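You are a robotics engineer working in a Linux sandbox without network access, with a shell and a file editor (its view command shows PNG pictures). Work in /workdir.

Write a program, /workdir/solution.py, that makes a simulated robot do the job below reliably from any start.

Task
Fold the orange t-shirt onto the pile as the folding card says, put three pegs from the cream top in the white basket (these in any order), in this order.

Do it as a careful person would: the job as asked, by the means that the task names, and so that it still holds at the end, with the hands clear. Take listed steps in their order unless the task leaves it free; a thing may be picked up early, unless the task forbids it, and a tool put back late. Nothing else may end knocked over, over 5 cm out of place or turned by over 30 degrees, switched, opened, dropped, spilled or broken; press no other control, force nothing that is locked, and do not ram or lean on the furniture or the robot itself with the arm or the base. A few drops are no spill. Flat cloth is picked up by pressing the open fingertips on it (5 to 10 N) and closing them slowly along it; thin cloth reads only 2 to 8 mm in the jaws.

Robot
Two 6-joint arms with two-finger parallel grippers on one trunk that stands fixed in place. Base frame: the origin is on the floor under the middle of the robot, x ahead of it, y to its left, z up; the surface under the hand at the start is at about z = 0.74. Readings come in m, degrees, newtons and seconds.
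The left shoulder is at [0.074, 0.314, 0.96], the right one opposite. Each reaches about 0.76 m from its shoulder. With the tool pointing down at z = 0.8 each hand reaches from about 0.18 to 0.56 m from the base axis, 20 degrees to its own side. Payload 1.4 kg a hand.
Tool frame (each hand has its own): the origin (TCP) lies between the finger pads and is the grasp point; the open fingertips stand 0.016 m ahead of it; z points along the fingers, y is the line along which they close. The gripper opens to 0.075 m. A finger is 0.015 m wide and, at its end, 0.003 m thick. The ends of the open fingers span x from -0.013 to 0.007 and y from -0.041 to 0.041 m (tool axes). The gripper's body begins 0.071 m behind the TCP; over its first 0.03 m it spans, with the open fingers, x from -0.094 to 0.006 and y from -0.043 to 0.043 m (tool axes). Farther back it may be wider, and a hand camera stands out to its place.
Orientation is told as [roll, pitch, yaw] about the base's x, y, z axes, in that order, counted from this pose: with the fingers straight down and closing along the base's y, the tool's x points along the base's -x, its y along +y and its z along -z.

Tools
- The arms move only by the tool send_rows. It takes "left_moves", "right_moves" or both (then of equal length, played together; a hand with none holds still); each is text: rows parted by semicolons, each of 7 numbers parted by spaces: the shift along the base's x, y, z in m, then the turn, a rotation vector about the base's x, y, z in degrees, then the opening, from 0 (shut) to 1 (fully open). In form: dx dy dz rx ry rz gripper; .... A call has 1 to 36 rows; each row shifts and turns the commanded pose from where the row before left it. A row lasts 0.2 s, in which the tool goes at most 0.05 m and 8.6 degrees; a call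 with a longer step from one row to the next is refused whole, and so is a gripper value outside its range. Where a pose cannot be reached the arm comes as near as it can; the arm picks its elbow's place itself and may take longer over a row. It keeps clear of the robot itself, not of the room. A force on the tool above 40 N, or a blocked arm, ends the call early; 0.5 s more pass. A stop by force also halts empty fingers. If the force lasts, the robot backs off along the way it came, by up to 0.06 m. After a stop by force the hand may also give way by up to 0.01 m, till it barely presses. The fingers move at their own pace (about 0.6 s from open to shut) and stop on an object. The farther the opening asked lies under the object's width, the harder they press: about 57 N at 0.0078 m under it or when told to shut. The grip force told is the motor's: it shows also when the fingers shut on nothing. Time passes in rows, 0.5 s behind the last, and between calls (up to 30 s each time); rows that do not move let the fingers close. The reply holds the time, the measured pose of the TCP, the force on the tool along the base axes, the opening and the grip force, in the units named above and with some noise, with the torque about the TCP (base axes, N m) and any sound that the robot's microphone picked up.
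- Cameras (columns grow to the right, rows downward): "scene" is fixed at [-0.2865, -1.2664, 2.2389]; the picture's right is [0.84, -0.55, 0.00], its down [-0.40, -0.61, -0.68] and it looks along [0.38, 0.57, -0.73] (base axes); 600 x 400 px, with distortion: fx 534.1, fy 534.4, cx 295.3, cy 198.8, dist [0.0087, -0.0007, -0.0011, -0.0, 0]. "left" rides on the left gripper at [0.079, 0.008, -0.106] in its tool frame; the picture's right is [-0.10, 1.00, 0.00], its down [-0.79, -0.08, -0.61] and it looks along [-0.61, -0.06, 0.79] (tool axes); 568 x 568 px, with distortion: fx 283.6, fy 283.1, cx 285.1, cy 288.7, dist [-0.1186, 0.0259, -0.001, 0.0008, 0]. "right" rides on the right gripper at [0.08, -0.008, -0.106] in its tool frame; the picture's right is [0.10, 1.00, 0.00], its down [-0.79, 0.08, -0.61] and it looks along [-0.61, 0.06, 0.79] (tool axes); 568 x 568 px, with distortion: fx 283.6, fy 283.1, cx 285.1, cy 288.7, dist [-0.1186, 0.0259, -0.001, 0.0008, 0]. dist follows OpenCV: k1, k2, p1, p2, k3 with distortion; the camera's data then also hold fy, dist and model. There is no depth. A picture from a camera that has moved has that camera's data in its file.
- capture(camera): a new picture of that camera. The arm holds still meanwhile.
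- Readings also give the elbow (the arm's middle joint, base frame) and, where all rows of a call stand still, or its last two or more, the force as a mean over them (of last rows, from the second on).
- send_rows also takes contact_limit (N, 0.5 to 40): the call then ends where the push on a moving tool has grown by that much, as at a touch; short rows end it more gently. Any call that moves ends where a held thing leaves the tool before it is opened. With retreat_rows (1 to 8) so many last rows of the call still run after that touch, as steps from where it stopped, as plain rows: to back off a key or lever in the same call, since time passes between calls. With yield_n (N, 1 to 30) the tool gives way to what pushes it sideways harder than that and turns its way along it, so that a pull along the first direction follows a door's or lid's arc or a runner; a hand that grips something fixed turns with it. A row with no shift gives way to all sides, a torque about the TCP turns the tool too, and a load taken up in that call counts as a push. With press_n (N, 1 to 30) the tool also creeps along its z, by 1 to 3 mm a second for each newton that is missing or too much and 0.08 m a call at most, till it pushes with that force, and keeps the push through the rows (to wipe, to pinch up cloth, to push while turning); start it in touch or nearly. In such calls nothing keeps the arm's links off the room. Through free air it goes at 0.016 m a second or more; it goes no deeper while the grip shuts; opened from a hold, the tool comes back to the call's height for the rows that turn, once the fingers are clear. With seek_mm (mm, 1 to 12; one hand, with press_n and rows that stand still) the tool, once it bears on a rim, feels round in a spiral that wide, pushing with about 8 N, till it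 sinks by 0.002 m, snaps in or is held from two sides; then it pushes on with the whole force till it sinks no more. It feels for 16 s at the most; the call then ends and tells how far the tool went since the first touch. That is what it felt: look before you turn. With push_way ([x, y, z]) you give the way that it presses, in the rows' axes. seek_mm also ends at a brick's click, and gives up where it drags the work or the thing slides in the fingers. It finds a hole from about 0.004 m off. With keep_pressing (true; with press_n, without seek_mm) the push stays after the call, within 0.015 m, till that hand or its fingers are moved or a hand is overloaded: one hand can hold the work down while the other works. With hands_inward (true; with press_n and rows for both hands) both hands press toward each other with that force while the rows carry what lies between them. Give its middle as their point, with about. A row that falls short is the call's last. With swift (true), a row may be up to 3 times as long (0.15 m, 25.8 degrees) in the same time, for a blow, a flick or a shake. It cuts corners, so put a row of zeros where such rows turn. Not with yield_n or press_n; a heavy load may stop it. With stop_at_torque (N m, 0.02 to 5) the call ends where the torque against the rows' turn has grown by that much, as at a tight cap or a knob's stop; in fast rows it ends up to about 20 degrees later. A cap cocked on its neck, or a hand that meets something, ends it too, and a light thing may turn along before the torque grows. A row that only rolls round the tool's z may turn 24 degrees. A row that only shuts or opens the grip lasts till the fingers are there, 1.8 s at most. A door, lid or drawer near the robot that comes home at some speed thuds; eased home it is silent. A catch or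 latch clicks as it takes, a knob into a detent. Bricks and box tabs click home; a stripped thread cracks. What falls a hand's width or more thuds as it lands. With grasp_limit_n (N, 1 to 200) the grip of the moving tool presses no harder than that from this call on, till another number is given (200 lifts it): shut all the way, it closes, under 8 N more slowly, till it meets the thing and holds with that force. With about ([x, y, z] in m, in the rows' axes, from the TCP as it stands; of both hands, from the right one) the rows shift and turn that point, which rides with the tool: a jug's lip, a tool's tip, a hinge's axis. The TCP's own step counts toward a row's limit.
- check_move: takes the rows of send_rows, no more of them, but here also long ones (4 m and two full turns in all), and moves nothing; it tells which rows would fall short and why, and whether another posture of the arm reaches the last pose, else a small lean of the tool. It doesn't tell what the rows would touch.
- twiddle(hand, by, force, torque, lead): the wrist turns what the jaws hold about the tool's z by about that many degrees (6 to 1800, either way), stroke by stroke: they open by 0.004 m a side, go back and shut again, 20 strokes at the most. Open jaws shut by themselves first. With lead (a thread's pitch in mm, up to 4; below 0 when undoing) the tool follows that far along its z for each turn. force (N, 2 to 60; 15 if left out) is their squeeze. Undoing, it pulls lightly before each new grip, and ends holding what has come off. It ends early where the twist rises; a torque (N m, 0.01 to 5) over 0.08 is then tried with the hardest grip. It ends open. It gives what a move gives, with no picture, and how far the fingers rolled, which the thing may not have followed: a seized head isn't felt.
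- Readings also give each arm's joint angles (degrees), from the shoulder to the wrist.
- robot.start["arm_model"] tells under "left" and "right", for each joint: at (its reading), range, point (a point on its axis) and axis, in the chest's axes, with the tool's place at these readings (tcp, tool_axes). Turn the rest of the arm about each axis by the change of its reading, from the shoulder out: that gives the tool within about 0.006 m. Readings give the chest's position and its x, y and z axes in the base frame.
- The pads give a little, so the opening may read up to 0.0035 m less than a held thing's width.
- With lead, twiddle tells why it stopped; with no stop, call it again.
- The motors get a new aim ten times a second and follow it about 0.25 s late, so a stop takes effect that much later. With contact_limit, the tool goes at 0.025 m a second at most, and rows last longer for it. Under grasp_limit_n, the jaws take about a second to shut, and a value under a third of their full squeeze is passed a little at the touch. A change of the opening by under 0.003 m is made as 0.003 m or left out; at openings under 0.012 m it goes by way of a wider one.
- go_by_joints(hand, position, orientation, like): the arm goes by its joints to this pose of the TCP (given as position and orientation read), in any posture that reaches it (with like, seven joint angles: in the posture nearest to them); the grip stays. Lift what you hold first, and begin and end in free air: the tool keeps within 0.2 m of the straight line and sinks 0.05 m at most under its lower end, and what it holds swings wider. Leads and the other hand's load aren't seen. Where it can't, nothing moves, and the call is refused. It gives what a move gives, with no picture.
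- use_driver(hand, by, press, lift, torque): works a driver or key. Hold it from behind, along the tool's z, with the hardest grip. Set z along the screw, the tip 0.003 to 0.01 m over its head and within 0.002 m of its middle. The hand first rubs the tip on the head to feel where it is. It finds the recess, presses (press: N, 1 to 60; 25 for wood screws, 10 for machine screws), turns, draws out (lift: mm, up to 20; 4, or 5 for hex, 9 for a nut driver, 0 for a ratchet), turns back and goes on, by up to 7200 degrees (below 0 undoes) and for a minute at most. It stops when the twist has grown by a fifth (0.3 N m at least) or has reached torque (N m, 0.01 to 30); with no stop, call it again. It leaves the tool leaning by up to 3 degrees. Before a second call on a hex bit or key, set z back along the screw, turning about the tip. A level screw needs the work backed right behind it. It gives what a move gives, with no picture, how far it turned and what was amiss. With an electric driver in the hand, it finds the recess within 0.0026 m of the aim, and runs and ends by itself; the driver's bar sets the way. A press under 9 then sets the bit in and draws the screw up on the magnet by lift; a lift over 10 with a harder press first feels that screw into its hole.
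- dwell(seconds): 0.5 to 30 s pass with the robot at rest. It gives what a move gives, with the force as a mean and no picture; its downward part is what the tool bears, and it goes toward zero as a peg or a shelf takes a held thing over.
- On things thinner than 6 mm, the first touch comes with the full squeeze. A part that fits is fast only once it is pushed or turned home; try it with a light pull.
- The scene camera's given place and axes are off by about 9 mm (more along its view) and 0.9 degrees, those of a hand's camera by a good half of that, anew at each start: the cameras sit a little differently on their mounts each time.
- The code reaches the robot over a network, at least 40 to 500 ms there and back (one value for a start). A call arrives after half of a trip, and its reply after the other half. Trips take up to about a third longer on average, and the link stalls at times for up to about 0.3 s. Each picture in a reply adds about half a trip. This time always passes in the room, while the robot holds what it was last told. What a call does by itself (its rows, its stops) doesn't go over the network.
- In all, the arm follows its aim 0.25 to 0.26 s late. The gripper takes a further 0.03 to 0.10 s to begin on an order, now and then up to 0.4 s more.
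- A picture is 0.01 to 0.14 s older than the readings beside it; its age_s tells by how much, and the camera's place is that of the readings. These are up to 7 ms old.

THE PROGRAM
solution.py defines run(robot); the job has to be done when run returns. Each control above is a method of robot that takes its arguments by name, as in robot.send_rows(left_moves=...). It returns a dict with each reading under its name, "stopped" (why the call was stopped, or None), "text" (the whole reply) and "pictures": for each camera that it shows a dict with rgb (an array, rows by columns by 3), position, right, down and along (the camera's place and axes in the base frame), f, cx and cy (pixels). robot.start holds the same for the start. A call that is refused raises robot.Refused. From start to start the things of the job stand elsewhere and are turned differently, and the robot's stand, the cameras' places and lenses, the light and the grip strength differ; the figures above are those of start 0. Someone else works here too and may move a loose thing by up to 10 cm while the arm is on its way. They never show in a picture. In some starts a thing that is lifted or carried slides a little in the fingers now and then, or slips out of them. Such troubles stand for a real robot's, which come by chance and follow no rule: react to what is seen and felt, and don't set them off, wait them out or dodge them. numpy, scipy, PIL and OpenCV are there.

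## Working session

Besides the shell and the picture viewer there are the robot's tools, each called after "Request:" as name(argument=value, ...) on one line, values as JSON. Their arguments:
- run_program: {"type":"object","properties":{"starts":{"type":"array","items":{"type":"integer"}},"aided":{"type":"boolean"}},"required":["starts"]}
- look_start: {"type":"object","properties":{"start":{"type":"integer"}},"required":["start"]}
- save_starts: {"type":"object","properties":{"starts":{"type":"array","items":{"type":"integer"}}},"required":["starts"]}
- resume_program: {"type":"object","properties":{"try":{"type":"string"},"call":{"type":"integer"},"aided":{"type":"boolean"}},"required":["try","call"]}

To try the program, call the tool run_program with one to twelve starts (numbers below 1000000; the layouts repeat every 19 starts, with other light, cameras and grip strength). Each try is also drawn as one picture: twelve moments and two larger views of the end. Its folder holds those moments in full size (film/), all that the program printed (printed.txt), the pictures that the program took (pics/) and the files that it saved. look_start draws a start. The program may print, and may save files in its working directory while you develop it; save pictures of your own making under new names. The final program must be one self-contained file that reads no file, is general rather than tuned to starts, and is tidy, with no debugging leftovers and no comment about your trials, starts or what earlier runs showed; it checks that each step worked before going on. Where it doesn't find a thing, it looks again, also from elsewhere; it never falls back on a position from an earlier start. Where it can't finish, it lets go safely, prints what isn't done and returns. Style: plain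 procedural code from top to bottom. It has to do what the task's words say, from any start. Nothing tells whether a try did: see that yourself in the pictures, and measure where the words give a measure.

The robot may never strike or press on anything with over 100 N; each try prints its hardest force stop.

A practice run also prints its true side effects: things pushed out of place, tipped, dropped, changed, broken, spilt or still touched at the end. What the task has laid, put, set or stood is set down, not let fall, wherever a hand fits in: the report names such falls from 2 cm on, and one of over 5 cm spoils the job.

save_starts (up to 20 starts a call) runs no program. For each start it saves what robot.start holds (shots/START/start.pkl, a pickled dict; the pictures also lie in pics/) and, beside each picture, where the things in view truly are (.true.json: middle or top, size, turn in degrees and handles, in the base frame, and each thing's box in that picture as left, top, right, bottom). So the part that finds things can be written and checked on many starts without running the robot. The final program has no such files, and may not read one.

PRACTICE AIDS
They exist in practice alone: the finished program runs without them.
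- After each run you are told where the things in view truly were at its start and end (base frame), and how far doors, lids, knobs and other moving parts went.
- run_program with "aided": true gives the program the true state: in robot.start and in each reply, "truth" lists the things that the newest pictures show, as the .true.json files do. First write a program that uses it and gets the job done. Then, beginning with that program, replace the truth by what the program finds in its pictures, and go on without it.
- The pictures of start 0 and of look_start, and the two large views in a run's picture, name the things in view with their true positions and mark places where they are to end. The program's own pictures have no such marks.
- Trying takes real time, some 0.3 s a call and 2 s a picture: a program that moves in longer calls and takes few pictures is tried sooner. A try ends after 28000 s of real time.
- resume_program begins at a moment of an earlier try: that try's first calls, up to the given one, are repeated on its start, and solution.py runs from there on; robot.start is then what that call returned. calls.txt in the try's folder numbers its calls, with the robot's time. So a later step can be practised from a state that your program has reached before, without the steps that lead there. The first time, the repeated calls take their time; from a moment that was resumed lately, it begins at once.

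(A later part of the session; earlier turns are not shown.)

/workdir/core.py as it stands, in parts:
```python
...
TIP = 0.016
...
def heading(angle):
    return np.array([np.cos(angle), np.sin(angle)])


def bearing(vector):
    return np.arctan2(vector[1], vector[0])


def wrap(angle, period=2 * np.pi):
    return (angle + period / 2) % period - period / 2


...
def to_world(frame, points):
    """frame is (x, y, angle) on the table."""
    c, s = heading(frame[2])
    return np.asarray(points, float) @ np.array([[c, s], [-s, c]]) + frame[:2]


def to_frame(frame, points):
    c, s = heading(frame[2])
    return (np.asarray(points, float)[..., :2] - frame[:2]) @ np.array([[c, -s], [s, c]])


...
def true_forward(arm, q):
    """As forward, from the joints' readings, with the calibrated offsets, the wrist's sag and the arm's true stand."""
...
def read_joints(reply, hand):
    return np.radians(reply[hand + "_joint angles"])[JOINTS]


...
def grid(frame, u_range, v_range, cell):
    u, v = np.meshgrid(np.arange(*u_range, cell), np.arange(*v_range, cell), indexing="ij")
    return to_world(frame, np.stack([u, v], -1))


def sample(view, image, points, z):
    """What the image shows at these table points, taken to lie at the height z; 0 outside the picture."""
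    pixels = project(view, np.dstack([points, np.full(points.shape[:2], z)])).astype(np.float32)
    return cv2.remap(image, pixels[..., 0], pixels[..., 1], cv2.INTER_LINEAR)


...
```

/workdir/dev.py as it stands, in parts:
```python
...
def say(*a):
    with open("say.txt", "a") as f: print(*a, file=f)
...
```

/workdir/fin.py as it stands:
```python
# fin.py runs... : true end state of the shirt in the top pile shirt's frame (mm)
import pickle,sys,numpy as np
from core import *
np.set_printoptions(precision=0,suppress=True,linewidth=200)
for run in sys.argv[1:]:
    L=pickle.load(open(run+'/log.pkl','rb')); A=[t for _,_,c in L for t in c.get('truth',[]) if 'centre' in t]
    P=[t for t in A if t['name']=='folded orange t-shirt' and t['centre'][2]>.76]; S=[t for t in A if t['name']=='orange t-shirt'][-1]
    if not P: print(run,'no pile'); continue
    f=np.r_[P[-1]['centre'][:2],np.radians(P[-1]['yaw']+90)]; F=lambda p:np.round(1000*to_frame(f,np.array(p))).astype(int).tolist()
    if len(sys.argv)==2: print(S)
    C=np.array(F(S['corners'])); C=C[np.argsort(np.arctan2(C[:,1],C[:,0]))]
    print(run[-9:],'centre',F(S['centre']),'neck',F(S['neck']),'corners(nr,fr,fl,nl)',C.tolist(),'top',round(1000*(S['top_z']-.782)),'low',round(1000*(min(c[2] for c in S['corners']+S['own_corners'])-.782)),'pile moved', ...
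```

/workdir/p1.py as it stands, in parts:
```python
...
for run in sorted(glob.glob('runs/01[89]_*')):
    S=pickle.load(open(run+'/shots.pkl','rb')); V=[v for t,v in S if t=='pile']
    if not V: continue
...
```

Request:
run_program(starts=[20,42,24,26,29,31], aided=true)

```text
start 20: the program ran to its end; ended at 394 s after 219 calls; force stops 1, the hardest at 40 N; side effects: none; picture: runs/020_start20/film.png
truly, at the start (base frame, m): orange t-shirt middle [0.466, -0.179, 0.742], its own corners (two of the hem, then the upper outer ends) [[0.589, -0.437, 0.742], [0.261, -0.378, 0.742], [0.238, -0.021, 0.743], [0.735, -0.111, 0.743]], the middle of its top edge [0.502, 0.02, 0.742], 100% lying open; peg middle [0.259, -0.539, 0.746], turned -105.0 degrees; white basket top [0.684, 0.414, 0.744], turned 77.0 degrees; peg middle [0.449, 0.437, 0.746], turned 30.0 degrees; peg middle [0.571, 0.237, 0.746], turned 105.0 degrees
truly, at the end (base frame, m): orange t-shirt middle [0.441, -0.592, 0.794], its own corners (two of the hem, then the upper outer ends) [[0.496, -0.575, 0.79], [0.486, -0.623, 0.791], [0.5, -0.583, 0.794], [0.506, -0.599, 0.783]], the middle of its top edge [0.542, -0.62, 0.783], 27% lying open; peg middle [0.661, 0.431, 0.75], turned -8.0 degrees; white basket top [0.687, 0.415, 0.744], turned 77.0 degrees; peg middle [0.684, 0.478, 0.75], turned 170.0 degrees; peg middle [0.644, 0.402, 0.756], turned -151.0 degrees; folded orange t-shirt middle [0.443, -0.593, 0.771], turned -106.0 degrees; folded orange t-shirt middle [0.441, -0.589, 0.75], turned -109.0 degrees

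start 42: the program ran to its end; ended at 459 s after 244 calls; force stops 0; side effects: none; picture: runs/020_start42/film.png
truly, at the start (base frame, m): orange t-shirt middle [0.466, 0.021, 0.742], its own corners (two of the hem, then the upper outer ends) [[0.588, -0.237, 0.742], [0.261, -0.177, 0.742], [0.239, 0.18, 0.743], [0.735, 0.088, 0.743]], the middle of its top edge [0.503, 0.22, 0.742], 100% lying open; peg middle [0.406, 0.571, 0.746], turned -41.0 degrees; white basket top [0.664, 0.392, 0.744], turned -13.0 degrees; peg middle [0.339, 0.445, 0.746], turned 64.0 degrees; peg middle [0.517, -0.586, 0.746], turned 110.0 degrees; folded orange t-shirt middle [0.399, -0.384, 0.771], turned -90.0 degrees; folded orange t-shirt middle [0.397, -0.382, 0.75], turned -93.0 degrees; blue scrap tray middle [0.28, -0.61, 0.751], turned -90.0 degrees; new wheel middle [0.265, -0.745, 0.75], turned -90.0 degrees; folding card middle [0.762, -0.398, 0.881], turned -88.0 degrees; white basket middle [0.664, 0.392, 0.765], turned -13.0 degrees
truly, at the end (base frame, m): orange t-shirt middle [0.383, -0.386, 0.793], its own corners (two of the hem, then the upper outer ends) [[0.479, -0.35, 0.79], [0.473, -0.418, 0.788], [0.399, -0.33, 0.795], [0.433, -0.408, 0.789]], the middle of its top edge [0.487, -0.376, 0.784], 27% lying open; peg middle [0.61, 0.389, 0.75], turned -171.0 degrees; white basket top [0.665, 0.389, 0.744], turned -13.0 degrees; peg middle [0.634, 0.446, 0.75], turned -11.0 degrees; peg middle [0.61, 0.337, 0.751], turned 5.0 degrees; folded orange t-shirt middle [0.399, -0.384, 0.771], turned -90.0 degrees; folded orange t-shirt middle [0.397, -0.382, 0.75], turned -93.0 degrees; blue scrap tray middle [0.28, -0.61, 0.751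], turned -90.0 degrees
Trying again: the fingers missed a peg
Trying again: a peg has slipped out of the fingers

start 24: the program ran to its end; ended at 152 s after 89 calls; force stops 0; side effects: prize shirt is still touched; picture: runs/020_start24/film.png
truly, at the start (base frame, m): orange t-shirt middle [0.465, -0.242, 0.742], its own corners (two of the hem, then the upper outer ends) [[0.309, -0.002, 0.742], [0.642, -0.018, 0.742], [0.711, -0.368, 0.743], [0.207, -0.344, 0.743]], the middle of its top edge [0.455, -0.444, 0.742], 100% lying open; peg middle [0.44, 0.153, 0.746], turned 57.0 degrees; peg middle [0.249, -0.604, 0.746], turned 11.0 degrees; peg middle [0.431, 0.439, 0.746], turned 162.0 degrees
truly, at the end (base frame, m): orange t-shirt middle [0.44, -0.07, 0.747], its own corners (two of the hem, then the upper outer ends) [[0.656, 0.009, 0.755], [0.663, -0.041, 0.755], [0.324, -0.05, 0.763], [0.355, -0.117, 0.751]], the middle of its top edge [0.253, -0.12, 0.743], 51% lying open; peg middle [0.44, 0.153, 0.746], turned 57.0 degrees; peg middle [0.249, -0.604, 0.746], turned 11.0 degrees; peg middle [0.431, 0.439, 0.746], turned 162.0 degrees; one key cap middle [0.376, -0.069, 0.388], turned -85.0 degrees; total key cap middle [0.376, -0.011, 0.388], turned -92.0 degrees; five key cap middle [0.376, 0.047, 0.388], turned -99.0 degrees; nine key cap middle [0.376, -0.421, 0.388], turned -97.0 degrees
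rasp(job, strip, hand, attempt), 0.0026)
    ~~~~~^^^^^^^^^^^^^^^^^^^^^^^^^^^^^^^^^^^^^^^^^^^^^^^^^^^^^^^^^^^^^^^^^^^^^^^^^^^^^^^^^^^^^
  File "solution.py", line 634, in pinch
    raise Trouble("the fingers do not get hold of the cloth")
<run_path>.Trouble: the fingers do not get hold of the cloth

start 26: the program ran to its end; ended at 398 s after 204 calls; force stops 0; side effects: none; picture: runs/020_start26/film.png
truly, at the start (base frame, m): orange t-shirt middle [0.564, -0.191, 0.742], its own corners (two of the hem, then the upper outer ends) [[0.444, 0.068, 0.742], [0.771, 0.005, 0.742], [0.79, -0.352, 0.743], [0.294, -0.256, 0.743]], the middle of its top edge [0.525, -0.39, 0.742], 100% lying open; peg middle [0.373, -0.571, 0.746], turned 114.0 degrees; white basket top [0.552, 0.199, 0.744], turned -75.0 degrees; peg middle [0.348, 0.297, 0.746], turned -174.0 degrees; peg middle [0.34, 0.18, 0.746], turned 50.0 degrees; folded orange t-shirt middle [0.556, -0.583, 0.771], turned -80.0 degrees; white basket middle [0.552, 0.199, 0.765], turned -75.0 degrees; folded orange t-shirt middle [0.555, -0.574, 0.75], turned -82.0 degrees; blue scrap tray middle [0.38, -0.81, 0.751], turned -90.0 degrees
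truly, at the end (base frame, m): orange t-shirt middle [0.515, -0.523, 0.78], its own corners (two of the hem, then the upper outer ends) [[0.646, -0.494, 0.788], [0.63, -0.565, 0.783], [0.484, -0.457, 0.76], [0.439, -0.498, 0.775]], the middle of its top edge [0.391, -0.44, 0.742], 35% lying open; peg middle [0.522, 0.208, 0.75], turned 169.0 degrees; white basket top [0.551, 0.199, 0.744], turned -75.0 degrees; peg middle [0.513, 0.151, 0.75], turned -17.0 degrees; peg middle [0.562, 0.239, 0.75], turned -30.0 degrees; white basket middle [0.551, 0.199, 0.765], turned -75.0 degrees; folded orange t-shirt middle [0.557, -0.586, 0.771], turned -79.0 degrees; folded orange t-shirt middle [0.556, -0.576, 0.75], turned -82.0 degrees
Not done well: the t-shirt hangs over the pile's edge.

start 29: the program ran to its end; ended at 335 s after 180 calls; force stops 0; side effects: none; picture: runs/020_start29/film.png
truly, at the start (base frame, m): orange t-shirt middle [0.515, -0.229, 0.742], its own corners (two of the hem, then the upper outer ends) [[0.688, -0.456, 0.742], [0.355, -0.466, 0.742], [0.259, -0.122, 0.743], [0.764, -0.107, 0.743]], the middle of its top edge [0.509, -0.026, 0.742], 100% lying open; peg middle [0.279, -0.692, 0.746], turned 87.0 degrees; white basket top [0.737, 0.261, 0.744], turned -5.0 degrees; peg middle [0.364, 0.388, 0.746], turned 28.0 degrees; peg middle [0.338, 0.171, 0.746], turned 116.0 degrees
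truly, at the end (base frame, m): orange t-shirt middle [0.466, -0.645, 0.791], its own corners (two of the hem, then the upper outer ends) [[0.508, -0.568, 0.79], [0.551, -0.64, 0.791], [0.465, -0.613, 0.793], [0.468, -0.558, 0.79]], the middle of its top edge [0.56, -0.577, 0.783], 29% lying open; peg middle [0.698, 0.268, 0.75], turned -2.0 degrees; white basket top [0.731, 0.26, 0.744], turned -4.0 degrees; peg middle [0.707, 0.313, 0.75], turned -177.0 degrees; peg middle [0.686, 0.224, 0.75], turned -29.0 degrees; folded orange t-shirt middle [0.466, -0.61, 0.771], turned -64.0 degrees; folded orange t-shirt middle [0.463, -0.611, 0.75], turned -67.0 degrees

start 31: the program ran to its end; ended at 409 s after 197 calls; force stops 0; side effects: none; picture: runs/020_start31/film.png
truly, at the start (base frame, m): orange t-shirt middle [0.515, -0.129, 0.742], its own corners (two of the hem, then the upper outer ends) [[0.687, -0.356, 0.742], [0.354, -0.365, 0.742], [0.26, -0.02, 0.743], [0.764, -0.008, 0.743]], the middle of its top edge [0.51, 0.074, 0.742], 100% lying open; peg middle [0.302, -0.567, 0.746], turned 100.0 degrees; white basket top [0.774, 0.462, 0.744], turned 83.0 degrees; peg middle [0.459, 0.412, 0.746], turned -123.0 degrees; peg middle [0.37, 0.468, 0.746], turned 174.0 degrees; folded orange t-shirt middle [0.495, -0.55, 0.771], turned -92.0 degrees; folded orange t-shirt middle [0.493, -0.549, 0.75], turned -95.0 degrees; blue scrap tray middle [0.33, -0.76, 0.751], turned -90.0 degrees
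truly, at the end (base frame, m): orange t-shirt middle [0.486, -0.547, 0.793], its own corners (two of the hem, then the upper outer ends) [[0.547, -0.521, 0.797], [0.541, -0.573, 0.796], [0.546, -0.546, 0.787], [0.539, -0.456, 0.777]], the middle of its top edge [0.565, -0.523, 0.783], 29% lying open; peg middle [0.722, 0.441, 0.75], turned 169.0 degrees; white basket top [0.774, 0.462, 0.744], turned 83.0 degrees; peg middle [0.735, 0.457, 0.75], turned 171.0 degrees; peg middle [0.734, 0.444, 0.762], turned -9.0 degrees; folded orange t-shirt middle [0.496, -0.552, 0.771], turned -91.0 degrees; folded orange t-shirt middle [0.494, -0.551, 0.75], turned -94.0 degrees; blue scrap tray middle [0.33, -0.76, 0.751], turned -90.0 degrees
```

```bash
cd /workdir; mkdir -p old; for f in core consts cloth see fold half xfer pegs exp; do cp $f.py old/${f}_020.py; done; python3 fin.py runs/020_*; for r in runs/020_*; do echo $r; grep -hE '^(FLAT|WIDTH|PACKET|pinched|unfolded|PILE|OVERH|TURNED|tow lean|laid|half end)' $r/say.txt | cut -c1-150; done; python3 ctop.py v/a.png 8 0.0012 packet:right,staged:right,done,patted runs/020_*; python3 tv.py v/b.png 6 0.0014 turned runs/020_*
```

```text
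0_start20 centre [-2, 0] neck [103, 1] corners(nr,fr,fl,nl) [[-94, -100], [106, -63], [92, 117], [-111, 64]] top 37 low 1 pile moved [0. 0.] 0.0
0_start24 centre [109, 532] neck [-85, 526] corners(nr,fr,fl,nl) [[338, 449], [339, 619], [-77, 614], [-88, 469]] top -19 low -40 pile moved [0. 0.] 0.0
0_start26 centre [-29, 70] neck [-135, 175] corners(nr,fr,fl,nl) [[10, -72], [105, 64], [-64, 224], [-197, 110]] top 41 low -38 pile moved [ 1. -3.] 1.0
0_start29 centre [-15, -31] neck [99, -12] corners(nr,fr,fl,nl) [[-95, -134], [106, -104], [73, 78], [-131, 38]] top 32 low -19 pile moved [0. 1.] 0.0
0_start31 centre [-10, 5] neck [68, 30] corners(nr,fr,fl,nl) [[-90, -110], [95, -66], [70, 123], [-124, 72]] top 37 low -24 pile moved [ 1. -2.] 1.0
0_start42 centre [-16, -2] neck [88, 8] corners(nr,fr,fl,nl) [[-106, -97], [92, -80], [74, 105], [-119, 80]] top 31 low 6 pile moved [0. 0.] 0.0
runs/020_start20
FLAT [ -3.3143   1.8313 -11.3919]
pinched [0.0022, 0.0024] [51.1, 50.8] l [ 4.1 -5.8  0.7] rot [ 1.5  0.4 -0.1] r [ 7.6 -1.6  0.5] rot [-1.8  0.1  0.1]
unfolded left 0
unfolded right 0
pinched [0.0, 0.0047] [39.6, 9.8] l [-6.7  0.5 -2. ] rot [-1.2 -0.2 -1.4] r [-4.9  1.3 -1.1] rot [ 0.3 -0.4 -0.1]
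pinched [0.0024] [46.7] l [-6.5  3.  -1.7] rot [-1.8 -1.5 -1.2]
unfolded left 0
unfolded right 0
WIDTH [0.1646 0.1708]
WIDTH [0.1663 0.1745]
TURNED [ 20.6251  15.5627 -60.2678]
pinched [0.0, 0.0033] [28.9, 51.0] l [0. 0. 0.] rot [0. 0. 0.] r [0. 0. 0.] rot [0. 0. 0.]
pinched [0.0] [39.0] l [-21.2   7.   -1.3] rot [ 5.1  0.8 -3.1]
pinched [0.0015] [48.6] l [-14.8   4.4  -1.3] rot [ 3.8  0.6 -1.7]
pinched [0.0062] [11.9] l [-8.9  3.5 -1.4] rot [ 2.5  0.7 -0.8]
half end l [ 2.1 -1.8  6.8] rot [ 0.4 -0.2  0.3] r [-4.1  2.7  0.8] rot [-1.2  0.2 -0.2]
PACKET [ 0.3878  0.1185 -0.304 ] [ -1.4214  25.5913 -93.7082] 172 [0.0747 0.0783] [0.0984 0.0888]
PACKET [ 0.4271  0.0636 -0.0481] [ -2.5336   9.6409 -34.6098] 197 [0.0743 0.0787] [0.0976 0.0845]
PILE [ 0.4396 -0.5848 -0.3044] [ 2.7513 -2.2328  9.1192] 128 [ -0.5511   6.5029 -33.0106] 0.80924696
tow lean 0.36
pinched [0.0047] [50.7] r [-1.3  4.3  0.4] rot [-2.9  1.6 -0.4]
pinched [0.0049] [50.7] r [-2.   6.1  0.7] rot [-3.4  1.1 -0.1]
PILE DRAWN [0.8292 1.5672 2.3052] [ 0.5511 -6.5029 33.0106]
laid r [2.2 7.4 4.8] rot [-2.6  0.4 -0.1]
OVERHANG 0.016303738024887215 PILE MOVED [ 0.5511 -6.5029 33.0106]
runs/020_start24
FLAT [ 0.0837  2.7328 12.5846]
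pinched [0.0031, 0.0022] [50.2, 15.4] l [ 8.1 -1.9 -0.6] rot [-1.7 -0.1  0.3] r [-1.3  0.8 -1.5] rot [ 1.7  0.7 -0.2]
unfolded left 0
unfolded right 0
pinched [0.0034, 0.0022] [19.5, 49.6] l [ 2.9 -0.7  0.5] rot [-0.8  0.3  0.4] r [2.  0.6 1.3] rot [ 0.5 -0.1 -0.5]
unfolded left 0
unfolded right 0
WIDTH [0.1732 0.179 ]
WIDTH [0.1698 0.1756]
TURNED [  9.3457 -15.8193  70.4331]
pinched [0.0, 0.002] [24.5, 45.1] l [-16.4   0.1  -3.1] rot [3.4 1.2 0.4] r [ 2.8  0.8 -0.5] rot [ 0.   0.6 -0.2]
pinched [0.0, 0.0022] [34.2, 50.0] l [-14.6   0.8  -3.4] rot [ 3.1  1.6 -0.8] r [ 1.  -0.4 -0.6] rot [-0.5  0.5  0.4]
pinched [0.0, 0.0042] [38.3, 50.4] l [-17.3   1.5  -3.6] rot [3.9 1.5 0.2] r [ 2.9  1.3 -0.1] rot [-0.1  0.6 -0.4]
pinched [0.0] [33.9] l [-8.8  2.5 -3.1] rot [2.2 1.4 0.1]
runs/020_start26
FLAT [-5.267   4.2441 16.7511]
pinched [0.0026, 0.0022] [56.2, 56.4] l [ 6.5 -1.7 -1.4] rot [-1.7  0.2  0.2] r [-2.8 -0.8  0.4] rot [-1.7 -0.  -0.2]
unfolded left 0
unfolded right 0
pinched [0.0026, 0.0029] [54.8, 55.9] l [-2.5  2.2 -1.4] rot [0.3 0.9 0.1] r [-3.2 -0.2 -0.4] rot [-0.4  1.2 -0.6]
unfolded left 0
unfolded right 0
WIDTH [0.1777 0.1782]
WIDTH [0.1905 0.1706]
TURNED [  6.3115 -81.0845 566.1176]
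pinched [0.0022, 0.0] [56.2, 15.2] l [1.  4.5 0.2] rot [-0.8  0.2  0.5] r [12.5 -0.5 -1.8] rot [ 2.6  0.4 -1.9]
pinched [0.0045, 0.0] [51.9, 0.4] l [-5.4  2.9 -0.7] rot [-0.1  1.   1.3] r [ 2.3  0.1 -1.4] rot [0.3 0.6 0. ]
pinched [0.0019] [56.0] r [ 7.2 -2.2 -0.2] rot [ 1.2  0.3 -1.2]
half end l [0. 0. 0.] rot [0. 0. 0.] r [0. 0. 0.] rot [0. 0. 0.]
PACKET [ 0.3781 -0.1966  0.6604] [ -6.2663   8.1643 -55.6799] 73 [0.0867 0.0958] [0.0864 0.076 ]
PACKET [ 0.3711 -0.1904  0.4422] [ 17.4486 -37.5818 262.8092] 90 [0.0901 0.0961] [0.06   0.0843]
PILE [ 0.547  -0.5748  0.1342] [  1.0398  10.6626 -45.2119] 108 [  5.8911  10.3831 -24.5665] 0.80482996
tow lean 0.5
pinched [0.0032] [56.1] r [-2.5  1.1 -2.3] rot [-0.   1.9 -1.6]
pinched [0.0038] [56.2] r [-5.   3.  -1.9] rot [ 0.   2.4 -1.4]
pinched [0.0038] [51.4] r [-3.9  5.3 -2.1] rot [ 0.7  2.3 -1.9]
PILE DRAWN [3.9024 2.5494 1.1963] [ -5.8911 -10.3831  24.5665]
laid r [2.2 7.  3.4] rot [-0.2  1.3 -1.4]
OVERHANG 0.08013305109978547 PILE MOVED [ -4.9385 -13.3985  42.0198]
runs/020_start29
FLAT [-2.4949  0.5822 -7.8672]
pinched [0.0024, 0.0028] [50.3, 49.8] l [-1.8 -0.  -0.2] rot [ 0.3 -0.5  0.2] r [ 5.3 -0.4  0.1] rot [-1.5 -0.2  0.4]
unfolded left 0
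unfolded right 0
pinched [0.0018, 0.0032] [49.8, 50.0] l [-12.4  -0.1  -2.3] rot [ 1.8  1.3 -1.4] r [-14.6   0.6  -0.6] rot [2.7 0.2 0.2]
unfolded left 0
unfolded right 0
WIDTH [0.1824 0.1944]
WIDTH [0.1835 0.1879]
TURNED [  3.1639  17.0827 -92.4329]
pinched [0.0028, 0.004] [50.2, 49.7] l [ 1.7 -1.6  0.9] rot [-0.8  0.6 -0.3] r [ 5.7 -0.6  1. ] rot [1.4 0.9 0.1]
half end l [-5.  -5.8  2.9] rot [ 0.8  0.4 -0.3] r [3.  5.2 2.7] rot [-0.3 -0.3  0.1]
PACKET [ 0.3675 -0.0966 -0.2787] [  7.851   -7.9241 -36.2926] 247 [0.0955 0.0886] [0.0968 0.0871]
PACKET [ 0.2584 -0.0918 -0.155 ] [ 1.2657 -0.9044 -4.9846] 213 [0.0912 0.088 ] [0.094  0.0848]
PILE [ 0.4581 -0.6139  0.4621] [13.5915  0.9184 12.0947] 123 [-3.9107  2.1888  4.5422] 0.7739042
tow lean 0.5
pinched [0.006] [49.8] r [0.8 4.1 0.6] rot [-1.3  1.  -0.2]
PILE DRAWN [-17.7809  14.4548  46.6904] [ 3.9107 -2.1888 -4.5422]
laid r [-3.2  8.6  8.1] rot [-1.4  0.2  1.3]
OVERHANG 0.02615592807072068 PILE MOVED [-6.1299 18.9638 -4.5422]
runs/020_start31
FLAT [-1.0358 -0.2548 -5.8914]
pinched [0.0026, 0.0032] [50.3, 55.0] l [ 6.4 -2.   0.3] rot [-1.3  0.   0.2] r [ 7.7 -0.4  0.5] rot [-1.4 -0.4  0.1]
unfolded left 0
unfolded right 0
pinched [0.002, 0.0032] [54.5, 55.3] l [-14.7  -0.6  -3.1] rot [ 2.2  1.2 -1.2] r [-0.7  0.7 -0.4] rot [-0.2 -0.4 -0.7]
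unfolded left 0
unfolded right 0
WIDTH [0.1558 0.2026]
WIDTH [0.1662 0.1951]
TURNED [   3.1431   23.8112 -112.1243]
pinched [0.0, 0.0035] [39.0, 55.2] l [ 6.5 -0.8  0.3] rot [-0.4  0.4  0.1] r [ 3.6 -1.1 -0.8] rot [ 1.2  0.6 -0.2]
pinched [0.0026] [55.0] l [3.  0.7 0.9] rot [ 0.1  0.4 -0.7]
half end l [ 1.6 -2.3  3.7] rot [ 0.  -0.2  0.3] r [0.5 1.7 5.5] rot [ 0.2  0.  -0.6]
PACKET [ 0.3476  0.0818 -0.2015] [-11.4923  -6.5104  60.6502] 236 [0.1083 0.0932] [0.0997 0.0931]
PACKET [ 0.412   0.0785 -0.0795] [ -6.1041   1.0316 -13.9998] 321 [0.0941 0.0899] [0.0962 0.0918]
PILE [ 0.493  -0.5402 -0.0501] [ 3.0978 -1.6014 15.4652] 115 [ -2.4587   4.4728 -30.2948] 0.770559
tow lean 0.4
pinched [0.0052] [55.1] r [ 0.7  1.8 -0.5] rot [-1.   0.4 -0.4]
PILE DRAWN [1.7746 1.5484 1.3221] [ 2.4587 -4.4728 30.2948]
laid r [2.7 5.8 7.9] rot [-1.1 -0.4 -0. ]
OVERHANG 0.02355846449040537 PILE MOVED [ 3.4889 -6.4575 47.7481]
runs/020_start42
FLAT [ -1.1328  -1.0094 -15.2336]
pinched [0.002, 0.0023] [56.3, 49.0] l [-0.2  2.3 -1.8] rot [-1.4 -0.4 -0.4] r [ 5.2 -1.1  0.3] rot [ 0.9  0.5 -0.2]
unfolded left 0
unfolded right 0
pinched [0.0023, 0.0031] [55.7, 53.1] l [-5.  -1.6 -0.4] rot [0.9 0.4 0.1] r [-3.6  0.1 -0.7] rot [ 0.1 -0.1 -0.6]
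unfolded left 0
unfolded right 0
WIDTH [0.1744 0.1812]
WIDTH [0.1697 0.1826]
TURNED [  6.0307  12.0773 -51.396 ]
pinched [0.0027, 0.0039] [55.7, 56.6] l [ 2.8  0.7 -0.6] rot [-0.4  1.  -0.3] r [ 5.2 -1.1  0.7] rot [1.6 1.3 0.3]
half end l [ 2.2 -5.8  5. ] rot [ 0.2 -0.   0.6] r [-0.2  8.6  5.7] rot [ 0.3 -0.3 -0.7]
PACKET [ 0.3798  0.0026 -0.0656] [ 13.9228  -1.271  -14.2466] 238 [0.0939 0.0927] [0.0925 0.0938]
PACKET [ 0.2774 -0.0027 -0.1048] [ -1.8145   6.3508 -67.5247] 197 [0.0763 0.0944] [0.0933 0.09  ]
PILE [ 0.3852 -0.3807 -0.039 ] [ 7.8875  2.2265 -1.6929] 120 [  0.2311   5.1418 -36.6425] 0.7737803
tow lean 0.0
pinched [0.0059] [50.7] r [1.7 4.4 2. ] rot [-1.2  0.2 -0.6]
PILE DRAWN [2.     1.8869 1.7738] [-0.2311 -5.1418 36.6425]
laid r [1.7 5.7 6.3] rot [-0.4  0.4  0. ]
OVERHANG 0.014322053800214734 PILE MOVED [-0.2311 -5.1418 36.6425]
```

View /workdir/v/a.png

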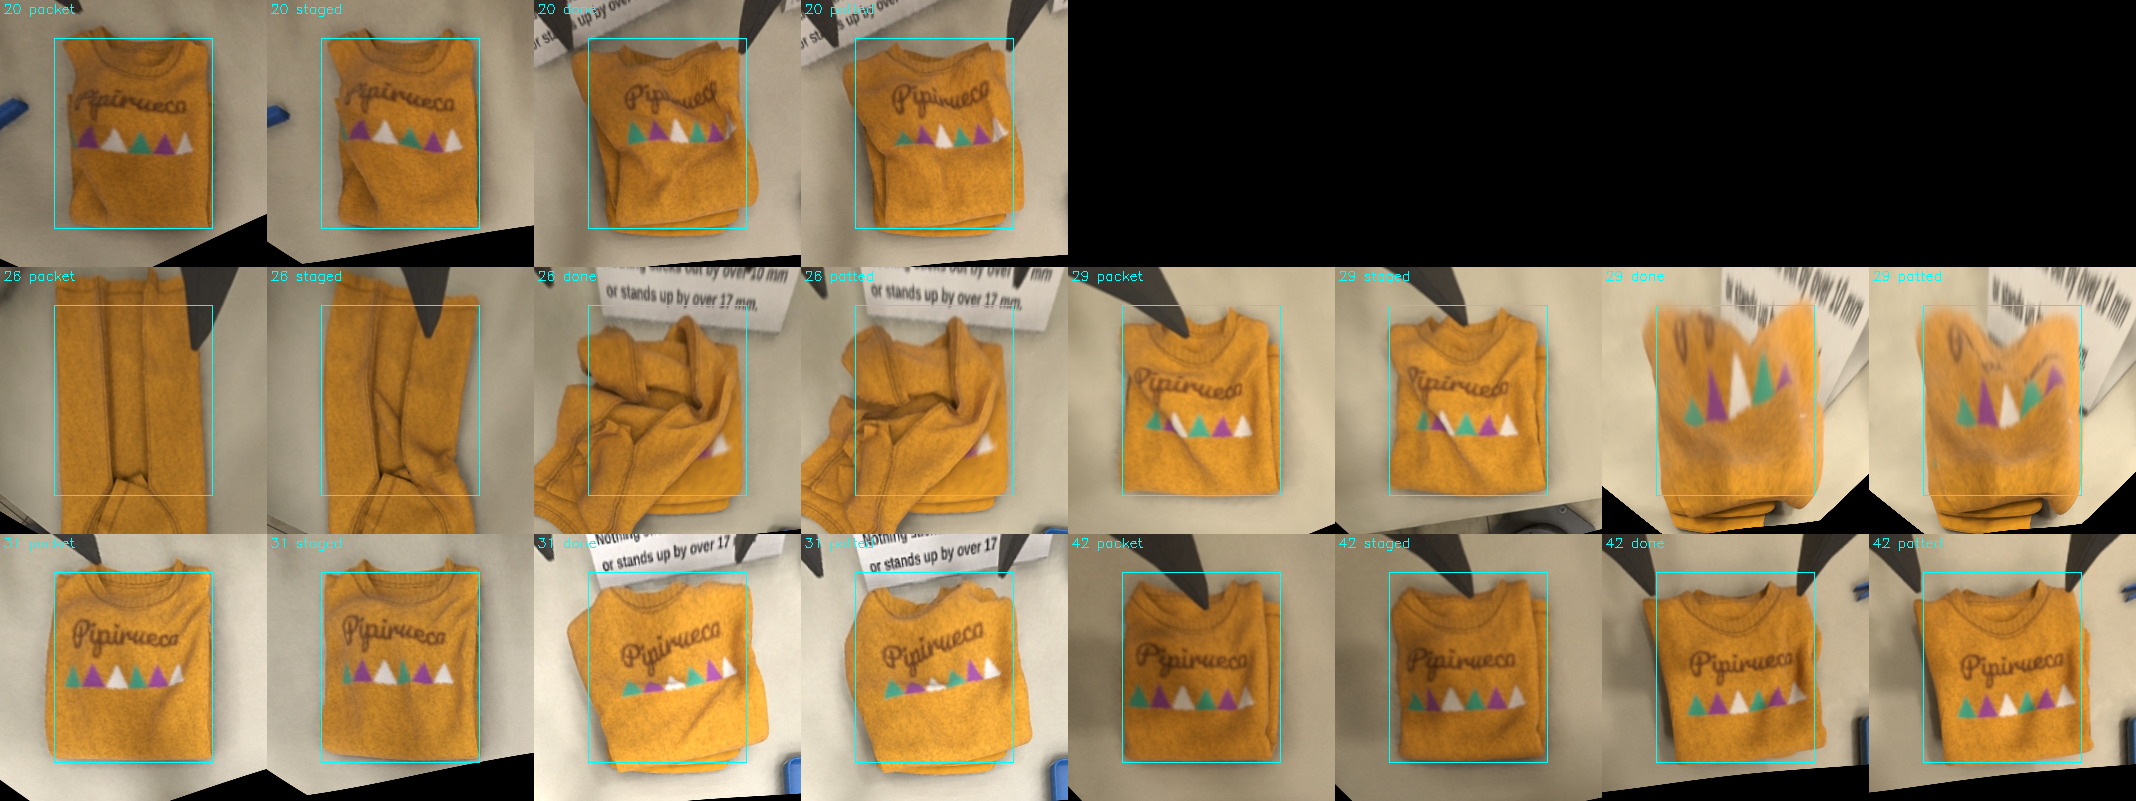

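View /workdir/v/b.png

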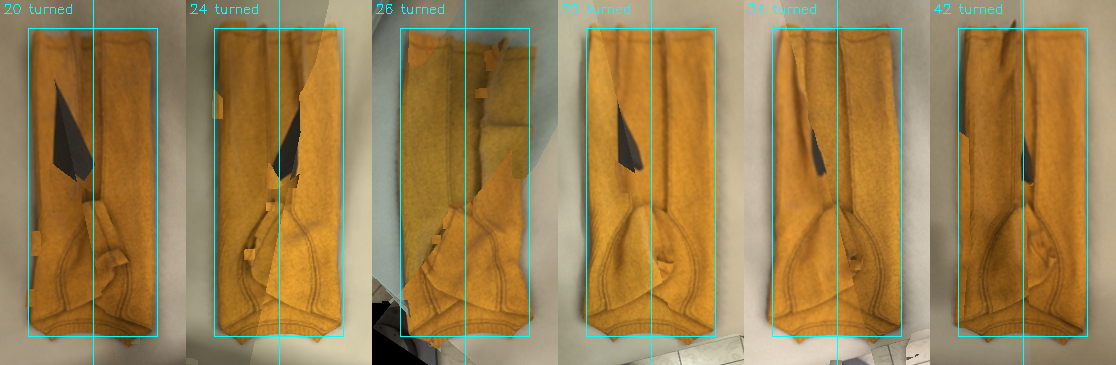

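```bash
cd /workdir && awk '/MARK far/,/MARK half/' runs/020_start26/say.txt | cut -c1-230 | head -50; cat > sh.py <<'E'
# sh.py out runs... : close top view of the shoulders before the half fold, left camera and right camera, with the finger spots
import sys,pickle,os,re
from core import *
T=[];cell=.0007
for run in sys.argv[2:]:
    S=pickle.load(open(run+'/shots.pkl','rb')); f=pickle.load(open(f'{run}/mark_turned.pkl','rb'))[2]['shirt']
    txt=open(run+'/say.txt').read(); w=re.search(r'MARK turned.*?pinched (\[.*?\])',txt,re.S).group(1)
    U,V=(-.03,.09),(-.12,.12); G=grid(f,U,V,cell); vs={v['name']:v for t,v in S if t=='turned'}
    a,b=(sample(vs[h],vs[h]['rgb'],G,.746) for h in ('right','left')); n=a.shape[1]//2; im=np.hstack([a[:,:n],b[:,n:]]).copy()
    P=lambda u,v:(int((v-V[0])/cell),int((u-U[0])/cell)); g=.075 if '020' in run else .072
    for s in (1,-1):
        for u in (-.007,.035): cv2.line(im,P(u,s*(g-.013)),P(u,s*(g+.007)),(0,255,255),1)
    im=np.ascontiguousarray(im[::-1,::-1]); cv2.putText(im,run[5:8]+' '+run.split('start')[-1]+' '+w,(3,13),0,0.45,(0,255,255),1); T.append(im)
while len(T)%4: T.append(T[0]*0)
cv2.imwrite(sys.argv[1],np.vstack([np.hstack(T[i:i+4]) for i in range(0,len(T),4)])[:,:,::-1])
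E
python3 sh.py v/a.png runs/019_* runs/020_*
```

```text
MARK far call 52
folding place 0.6873020740802323 [ 0.2875 -0.2025  0.15  ] [0.1447 0.    ]
  #53 send_rows [] t=93.3 wall=485 stop=None | l [0.3986, -0.0407, 0.7775] F[-4.8, 3.9, 0.5] w0.008 0.0 | r [0.4408, -0.2855, 0.7734] F[-0.7, 1.0, 1.8] w0.0086 0.2
above r [-0.3 -1.4  1.1] rot [ 0.3  0.6 -0.3] l [-0.9  0.3  4. ] rot [-0.  -0.3  0.5]
  #54 send_rows [] t=95.4 wall=503 stop=None | l [0.4013, -0.0419, 0.761] F[0.3, -0.9, 7.1] w0.008 0.4 | r [0.4421, -0.2839, 0.7607] F[3.2, -0.2, 9.0] w0.008 0.0
down r [0.9 0.1 0.4] rot [ 0.3  0.5 -0.7] l [ 2.6 -0.6 -0. ] rot [ 0.2 -0.9  0.6]
  #55 send_rows [] t=101.4 wall=560 stop=None | l [0.5616, -0.1104, 0.7612] F[5.8, -5.3, 3.1] w0.0077 0.0 | r [0.4264, -0.2584, 0.7617] F[3.2, -2.0, 6.8] w0.008 0.1
slid r [10.  -3.8  2.9] rot [-0.5 -1.7 -0.2] l [16.   0.8  4.1] rot [-2.7 -1.1  0.2]
  #56 send_rows [] t=102.5 wall=569 stop=None | l [0.5448, -0.1099, 0.761] F[4.9, -3.4, 4.8] w0.0077 0.1 | r [0.4204, -0.2538, 0.7616] F[3.8, -2.8, 6.7] w0.008 0.2
slid r [4.5 0.3 3. ] rot [-0.8 -2.2 -0.2] l [-0.8  1.5  3.8] rot [-2.2 -0.5  0.5]
  #57 send_rows [] t=103.9 wall=580 stop=None | l [0.5472, -0.1061, 0.7888] F[-0.2, 0.4, -2.3] w0.008 0.1 | r [0.4246, -0.2546, 0.8017] F[-0.1, -0.8, -0.9] w0.0083 0.1
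  #58 send_rows [] t=107.8 wall=588 stop=None | l [0.3761, -0.0434, 0.9731] F[1.0, -0.7, -1.0] w0.0749 0.0 | r [0.3867, -0.3202, 0.973] F[1.2, 0.2, -2.3] w0.0749 0.0
WIDTH [0.1905 0.1706]
TURNED [  6.3115 -81.0845 566.1176]
MARK turned call 60
  #61 send_rows [] t=113.8 wall=603 stop=None | l [0.2692, -0.2089, 0.7743] F[-2.0, 7.3, 0.8] w0.041 0.2 | r [0.3477, -0.351, 0.7687] F[-0.2, 0.9, 1.4] w0.041 0.0
above l [-0.5  1.5  1.5] rot [ 0.2 -0.1 -0.3] r [ 0.4  0.6 -0.7] rot [-0.1  0.2 -0.5]
  #62 send_rows [] t=115.6 wall=617 stop=None | l [0.2689, -0.2077, 0.7605] F[0.8, -1.7, 9.7] w0.041 0.0 | r [0.3471, -0.3525, 0.7584] F[-0.2, -0.2, 8.4] w0.041 0.0
down l [-1.4  2.7 -0.8] rot [0.  0.2 0. ] r [ 0.1 -1.   1.2] rot [-0.   0.3 -0.6]
  #63 send_rows ['grasp_limit_n'] t=121.4 wall=670 stop=None | l [0.2703, -0.2059, 0.7606] F[-1.2, 4.0, 9.7] w0.0022 55.5 | r [0.3594, -0.3522, 0.7564] F[1.2, 0.3, 9.3] w0.0 15.0
  #64 send_rows ['grasp_limit_n'] t=122.4 wall=679 stop=None | r [0.3594, -0.3522, 0.7564] F[0.3, 1.4, 9.2] w0.0 15.2
pinched [0.0022, 0.0] [56.2, 15.2] l [1.  4.5 0.2] rot [-0.8  0.2  0.5] r [12.5 -0.5 -1.8] rot [ 2.6  0.4 -1.9]
  #65 send_rows [] t=124.1 wall=692 stop=None | l [0.2687, -0.2097, 0.7631] F[-1.2, 5.2, 0.5] w0.0506 0.1 | r [0.3376, -0.3544, 0.7615] F[-1.3, -0.3, 1.3] w0.0499 0.1
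  #66 send_rows [] t=125.4 wall=700 stop=None | l [0.2723, -0.2106, 0.797] F[0.6, -1.8, -0.4] w0.0506 0.1 | r [0.3501, -0.3541, 0.7986] F[-0.6, -0.5, -1.6] w0.0502 0.0
  #67 send_rows [] t=127.3 wall=705 stop=None | l [0.2723, -0.2108, 0.7728] F[-2.1, 7.2, 0.3] w0.0426 0.0 | r [0.3403, -0.3568, 0.7679] F[-0.3, -0.4, 1.3] w0.0422 0.1
above l [-0.5  2.6  0.1] rot [0.4 0.  0.4] r [-2.2 -1.7 -2.1] rot [-0.2  0.3 -0.2]
  #68 send_rows [] t=129.5 wall=719 stop=None | l [0.2718, -0.2114, 0.7599] F[-1.7, 4.9, 7.5] w0.0416 0.3 | r [0.3414, -0.3549, 0.7593] F[-0.2, -0.7, 10.3] w0.0422 0.1
down l [-0.5  1.8 -0.2] rot [-0.2  0.4  0.7] r [-1.9 -0.1  1.6] rot [-0.3  0.4  0.2]
  #69 send_rows ['grasp_limit_n'] t=135.4 wall=772 stop=None | l [0.2671, -0.2105, 0.7601] F[-2.2, 1.0, 8.4] w0.0045 51.9 | r [0.345, -0.3549, 0.7564] F[-0.3, -0.7, 8.7] w0.0 0.9
  #70 send_rows ['grasp_limit_n'] t=136.4 wall=783 stop=None | r [0.345, -0.3549, 0.7564] F[0.5, -0.9, 8.4] w0.0 0.4
pinched [0.0045, 0.0] [51.9, 0.4] l [-5.4  2.9 -0.7] rot [-0.1  1.   1.3] r [ 2.3  0.1 -1.4] rot [0.3 0.6 0. ]
  #71 send_rows [] t=138.2 wall=803 stop=None | r [0.3322, -0.3532, 0.7615] F[-0.6, -0.9, 1.9] w0.0502 0.1
  #72 send_rows [] t=139.6 wall=817 stop=None | r [0.3448, -0.3559, 0.7967] F[-0.5, 0.5, -2.6] w0.0502 0.0
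  #73 send_rows [] t=141.3 wall=838 stop=None | r [0.3507, -0.3457, 0.771] F[1.2, -0.6, 2.2] w0.0422 0.1
above r [-1.2  2.4  1.1] rot [-0.5 -0.4 -0.1]
  #74 send_rows [] t=142.9 wall=855 stop=None | r [0.3545, -0.3497, 0.7602] F[-0.9, 1.4, 12.4] w0.0422 0.1
down r [ 3.1 -1.8  2.4] rot [ 0.4  0.  -0.6]
  #75 send_rows ['grasp_limit_n'] t=144.9 wall=874 stop=None | r [0.3586, -0.3499, 0.7578] F[-0.2, 1.0, 11.1] w0.0019 56.0
pinched [0.0019] [56.0] r [ 7.2 -2.2 -0.2] rot [ 1.2  0.3 -1.2]
  #76 send_rows [] t=149.7 wall=923 stop=None | l [0.2673, -0.2108, 0.8043] F[2.4, -7.7, -0.6] w0.0045 52.0 | r [0.3507, -0.3445, 0.8049] F[2.3, -0.6, -1.5] w0.0019 56.5 right hand out of reach, approached as far as the arm can: r
  #77 send_rows [] t=151.0 wall=933 stop=None | l [0.2629, -0.2093, 0.8003] F[3.4, -8.3, -1.1] w0.0045 51.9 | r [0.3348, -0.3391, 0.7985] F[2.3, -1.2, -0.4] w0.0019 56.0 right hand out of reach, approached as far as the arm can: r
  #78 send_rows [] t=152.2 wall=944 stop=None | l [0.2638, -0.2113, 0.8022] F[2.7, -5.3, -1.5] w0.0045 51.9 | r [0.3405, -0.34, 0.8015] F[3.7, -1.4, -1.7] w0.0019 55.5 right hand out of reach, approached as far as the arm can: row
half end l [0. 0. 0.] rot [0. 0. 0.] r [0. 0. 0.] rot [0. 0. 0.]
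  #79 send_rows [] t=155.0 wall=963 stop=None | l [0.3065, -0.1871, 0.8545] F[0.4, -0.6, -1.8] w0.0227 0.0 | r [0.3825, -0.3097, 0.8472] F[0.1, -0.8, -2.2] w0.023 0.0
  #80 send_rows [] t=159.1 wall=976 stop=None | l [0.4346, -0.0049, 0.9905] F[-4.4, 3.6, -3.0] w0.0746 0.0 | r [0.4417, -0.2705, 0.9784] F[-7.4, -1.0, -2.4] w0.0749 0.0
PACKET [ 0.3781 -0.1966  0.6604] [ -6.2663   8.1643 -55.6799] 73 [0.0867 0.0958] [0.0864 0.076 ]
MARK half call 82
```

View /workdir/v/a.png

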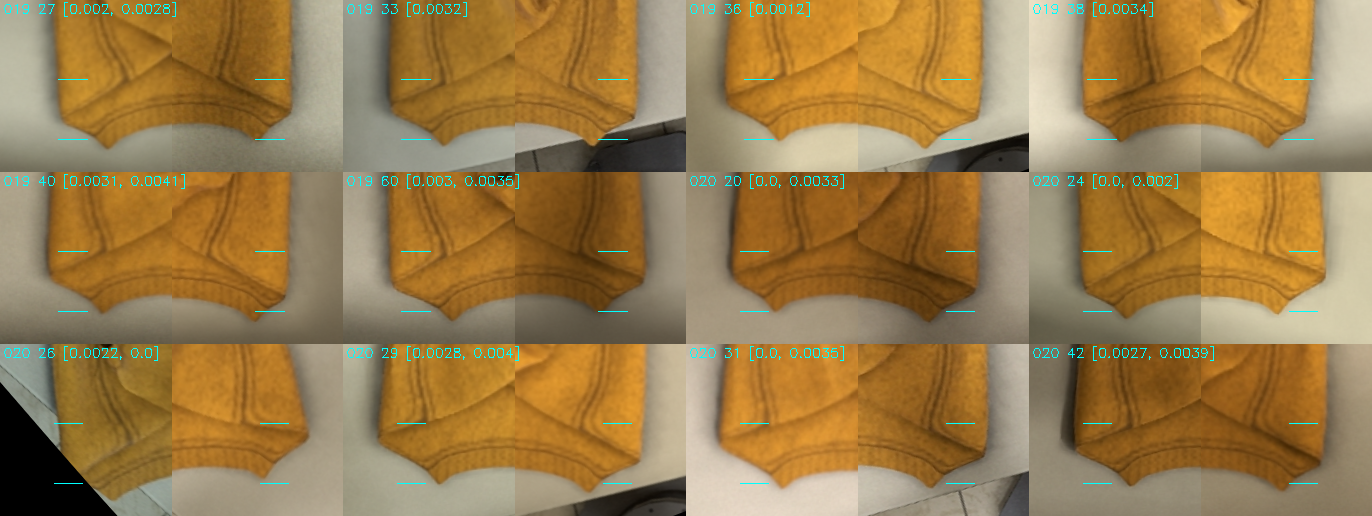

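```bash
cd /workdir && cat > tw.py <<'E'
# tw.py runs : true packet at the staged mark (my frame), pinch spot, and final angle
import pickle,sys,re,numpy as np
from core import *
np.set_printoptions(precision=0,suppress=True,linewidth=200)
def tframe(T):
    c = np.array(T['own_corners'])[:, :2]; o = (c[0] + c[1]) / 2; u = (c[2] + c[3]) / 2 - o
    v = (c[0] - c[1]) + (c[3] - c[2]); u2 = np.array([v[1], -v[0]]); u = u2 * np.sign(u2 @ u)
    return np.r_[o, bearing(u)]
for run in sys.argv[1:]:
    L=pickle.load(open(run+'/log.pkl','rb'))
    try: n,st,ex=pickle.load(open(run+'/mark_staged.pkl','rb'))
    except FileNotFoundError: continue
    shirt=lambda k:[t for a,b,c in L[:k+1] for t in c.get('truth',[]) if t['name']=='orange t-shirt' and 'centre' in t][-1]
    mine=lambda p:to_world(st['first'],to_frame(st['true0'],np.array(p)))
    S=shirt(n); f=ex['shirt']; F=lambda p:np.round(1000*to_frame(f,mine(p))).astype(int)
    def srt(C): m=C.mean(0); return C[np.argsort(np.arctan2(C[:,1]-m[1],C[:,0]-m[0]))]
    ang=lambda C:(np.arctan2((C[1]-C[0]+C[2]-C[3])[1],(C[1]-C[0]+C[2]-C[3])[0]), np.arctan2(-(C[3]-C[0])[0],(C[3]-C[0])[1]))
    C=srt(F(S['corners'])); 
    k=max(i for i,(a,b,c) in enumerate(L[:pickle.load(open(run+'/mark_done.pkl','rb'))[0]]) if 'grasp_limit_n' in b)
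    arm=st['right']; tcp,ax=true_forward(arm,read_joints(L[k][2],'right'))[:2]; tip=tcp+TIP*ax[:,2]
    A=[t for _,_,c in L for t in c.get('truth',[]) if 'centre' in t]; P=[t for t in A if t['name']=='folded orange t-shirt' and t['centre'][2]>.76][-1]
    pf=np.r_[P['centre'][:2],np.radians(P['yaw']+90)]; E=srt(1000*to_frame(pf,np.array(shirt(len(L))['corners'])))
    print(run[5:8],run.split('start')[-1],'COM',F(S['centre']),'neck',F(S['neck']),'corners',C.tolist(),'ang',np.array(ang(C))*1000,'tip',1000*to_frame(f,tip),'lean %.2f'%(ax[:2,2]@heading(f[2])),'bend %.2f'%wrap(f[2]-pf[2]),'dist %.2f'%np.linalg.norm(f[:2]-to_world(pf,[-.112,0])),'final',np.array(ang(E))*1000)
E
python3 tw.py runs/019_* runs/020_*; python3 row.py v/a.png 0.6 0,568,0,568 tow runs/020_start20 runs/020_start31 runs/020_start42 runs/020_start29 2>&1 | tail -1; cat row.py; ls runs/020_start31/film
```

```text
019 27 COM [95 -5] neck [201 -17] corners [[1, -82], [200, -92], [182, 93], [4, 83]] ang [  0. -18.] tip [104. -71.] lean 0.02 bend -0.28 dist 0.40 final [-60. -13.]
019 33 COM [93 12] neck [205  14] corners [[-2, -71], [203, -67], [192, 90], [1, 94]] ang [  0. -18.] tip [103. -55.] lean 0.01 bend -0.11 dist 0.51 final [-21.  94.]
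019 36 COM [96 -1] neck [206  -1] corners [[0, -85], [168, -109], [202, 77], [20, 113]] ang [-170. -101.] tip [ 99. -76.] lean -0.01 bend 0.33 dist 0.40 final [-49. -45.]
019 38 COM [98  7] neck [207  20] corners [[-2, -73], [212, -65], [198, 91], [1, 93]] ang [ 15. -18.] tip [102. -65.] lean -0.00 bend 0.01 dist 0.47 final [13.  5.]
019 40 COM [94 10] neck [205   8] corners [[0, -83], [210, -68], [190, 93], [-2, 95]] ang [32. 11.] tip [101. -63.] lean 0.00 bend 0.31 dist 0.46 final [-74. -85.]
019 60 COM [95 -2] neck [201 -18] corners [[-3, -83], [200, -95], [203, 74], [0, 93]] ang [-76. -17.] tip [102. -62.] lean -0.00 bend -0.14 dist 0.45 final [ 7. 75.]
020 20 COM [102  -6] neck [227  -4] corners [[-3, -93], [219, -83], [211, 89], [-1, 72]] ang [ 62. -12.] tip [ 98. -65.] lean 0.33 bend 0.23 dist 0.63 final [219. 102.]
020 26 COM [39  0] neck [-135  -15] corners [[-142, -96], [238, -99], [272, 73], [-114, 66]] ang [   5. -171.] tip [ 99. -50.] lean 0.44 bend 0.25 dist 0.42 final [836. 850.]
020 29 COM [101   2] neck [210  11] corners [[6, -96], [207, -80], [199, 98], [4, 89]] ang [63. 11.] tip [100. -70.] lean 0.46 bend -0.61 dist 0.58 final [169. 202.]
020 31 COM [103   0] neck [229  -3] corners [[-2, -94], [217, -94], [217, 97], [2, 93]] ang [  9. -21.] tip [101. -77.] lean 0.38 bend -0.06 dist 0.63 final [244. 186.]
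020 42 COM [96  1] neck [201  16] corners [[2, -88], [193, -94], [188, 97], [4, 86]] ang [ 13. -11.] tip [101. -72.] lean -0.00 bend -0.10 dist 0.38 final [107.  73.]
# row.py out zoom y0,y1,x0,x1 tag[:cam[:index]],.. runs... : one row a run, one shot a tag
import sys,pickle
from core import *
out,z=sys.argv[1],float(sys.argv[2]); y0,y1,x0,x1=map(int,sys.argv[3].split(',')); R=[]
for run in sys.argv[5:]:
    S=pickle.load(open(run+'/shots.pkl','rb')); T=[]
    for sp in sys.argv[4].split(','):
        tag,cam,i=(sp.split(':')+['',''])[:3]
        V=[v for t,v in S if t==tag and v['name']!='scene' and (not cam or v['name']==cam)]
        im=V[int(i or 0)]['rgb'] if len(V)>int(i or 0) else np.zeros((568,568,3),np.uint8)
        im=np.ascontiguousarray(cv2.resize(im[::-1,::-1][y0:y1,x0:x1],None,fx=z,fy=z,interpolation=cv2.INTER_CUBIC))
        cv2.putText(im,run.split('start')[-1]+' '+tag,(3,13),0,0.45,(0,255,255),1); T.append(im)
    R.append(np.hstack(T))
cv2.imwrite(out,np.vstack(R)[:,:,::-1])
00_0s.png
01_23s.png
02_47s.png
03_74s.png
04_95s.png
05_126s.png
06_150s.png
07_190s.png
08_230s.png
09_287s.png
10_339s.png
11_409s.png
```

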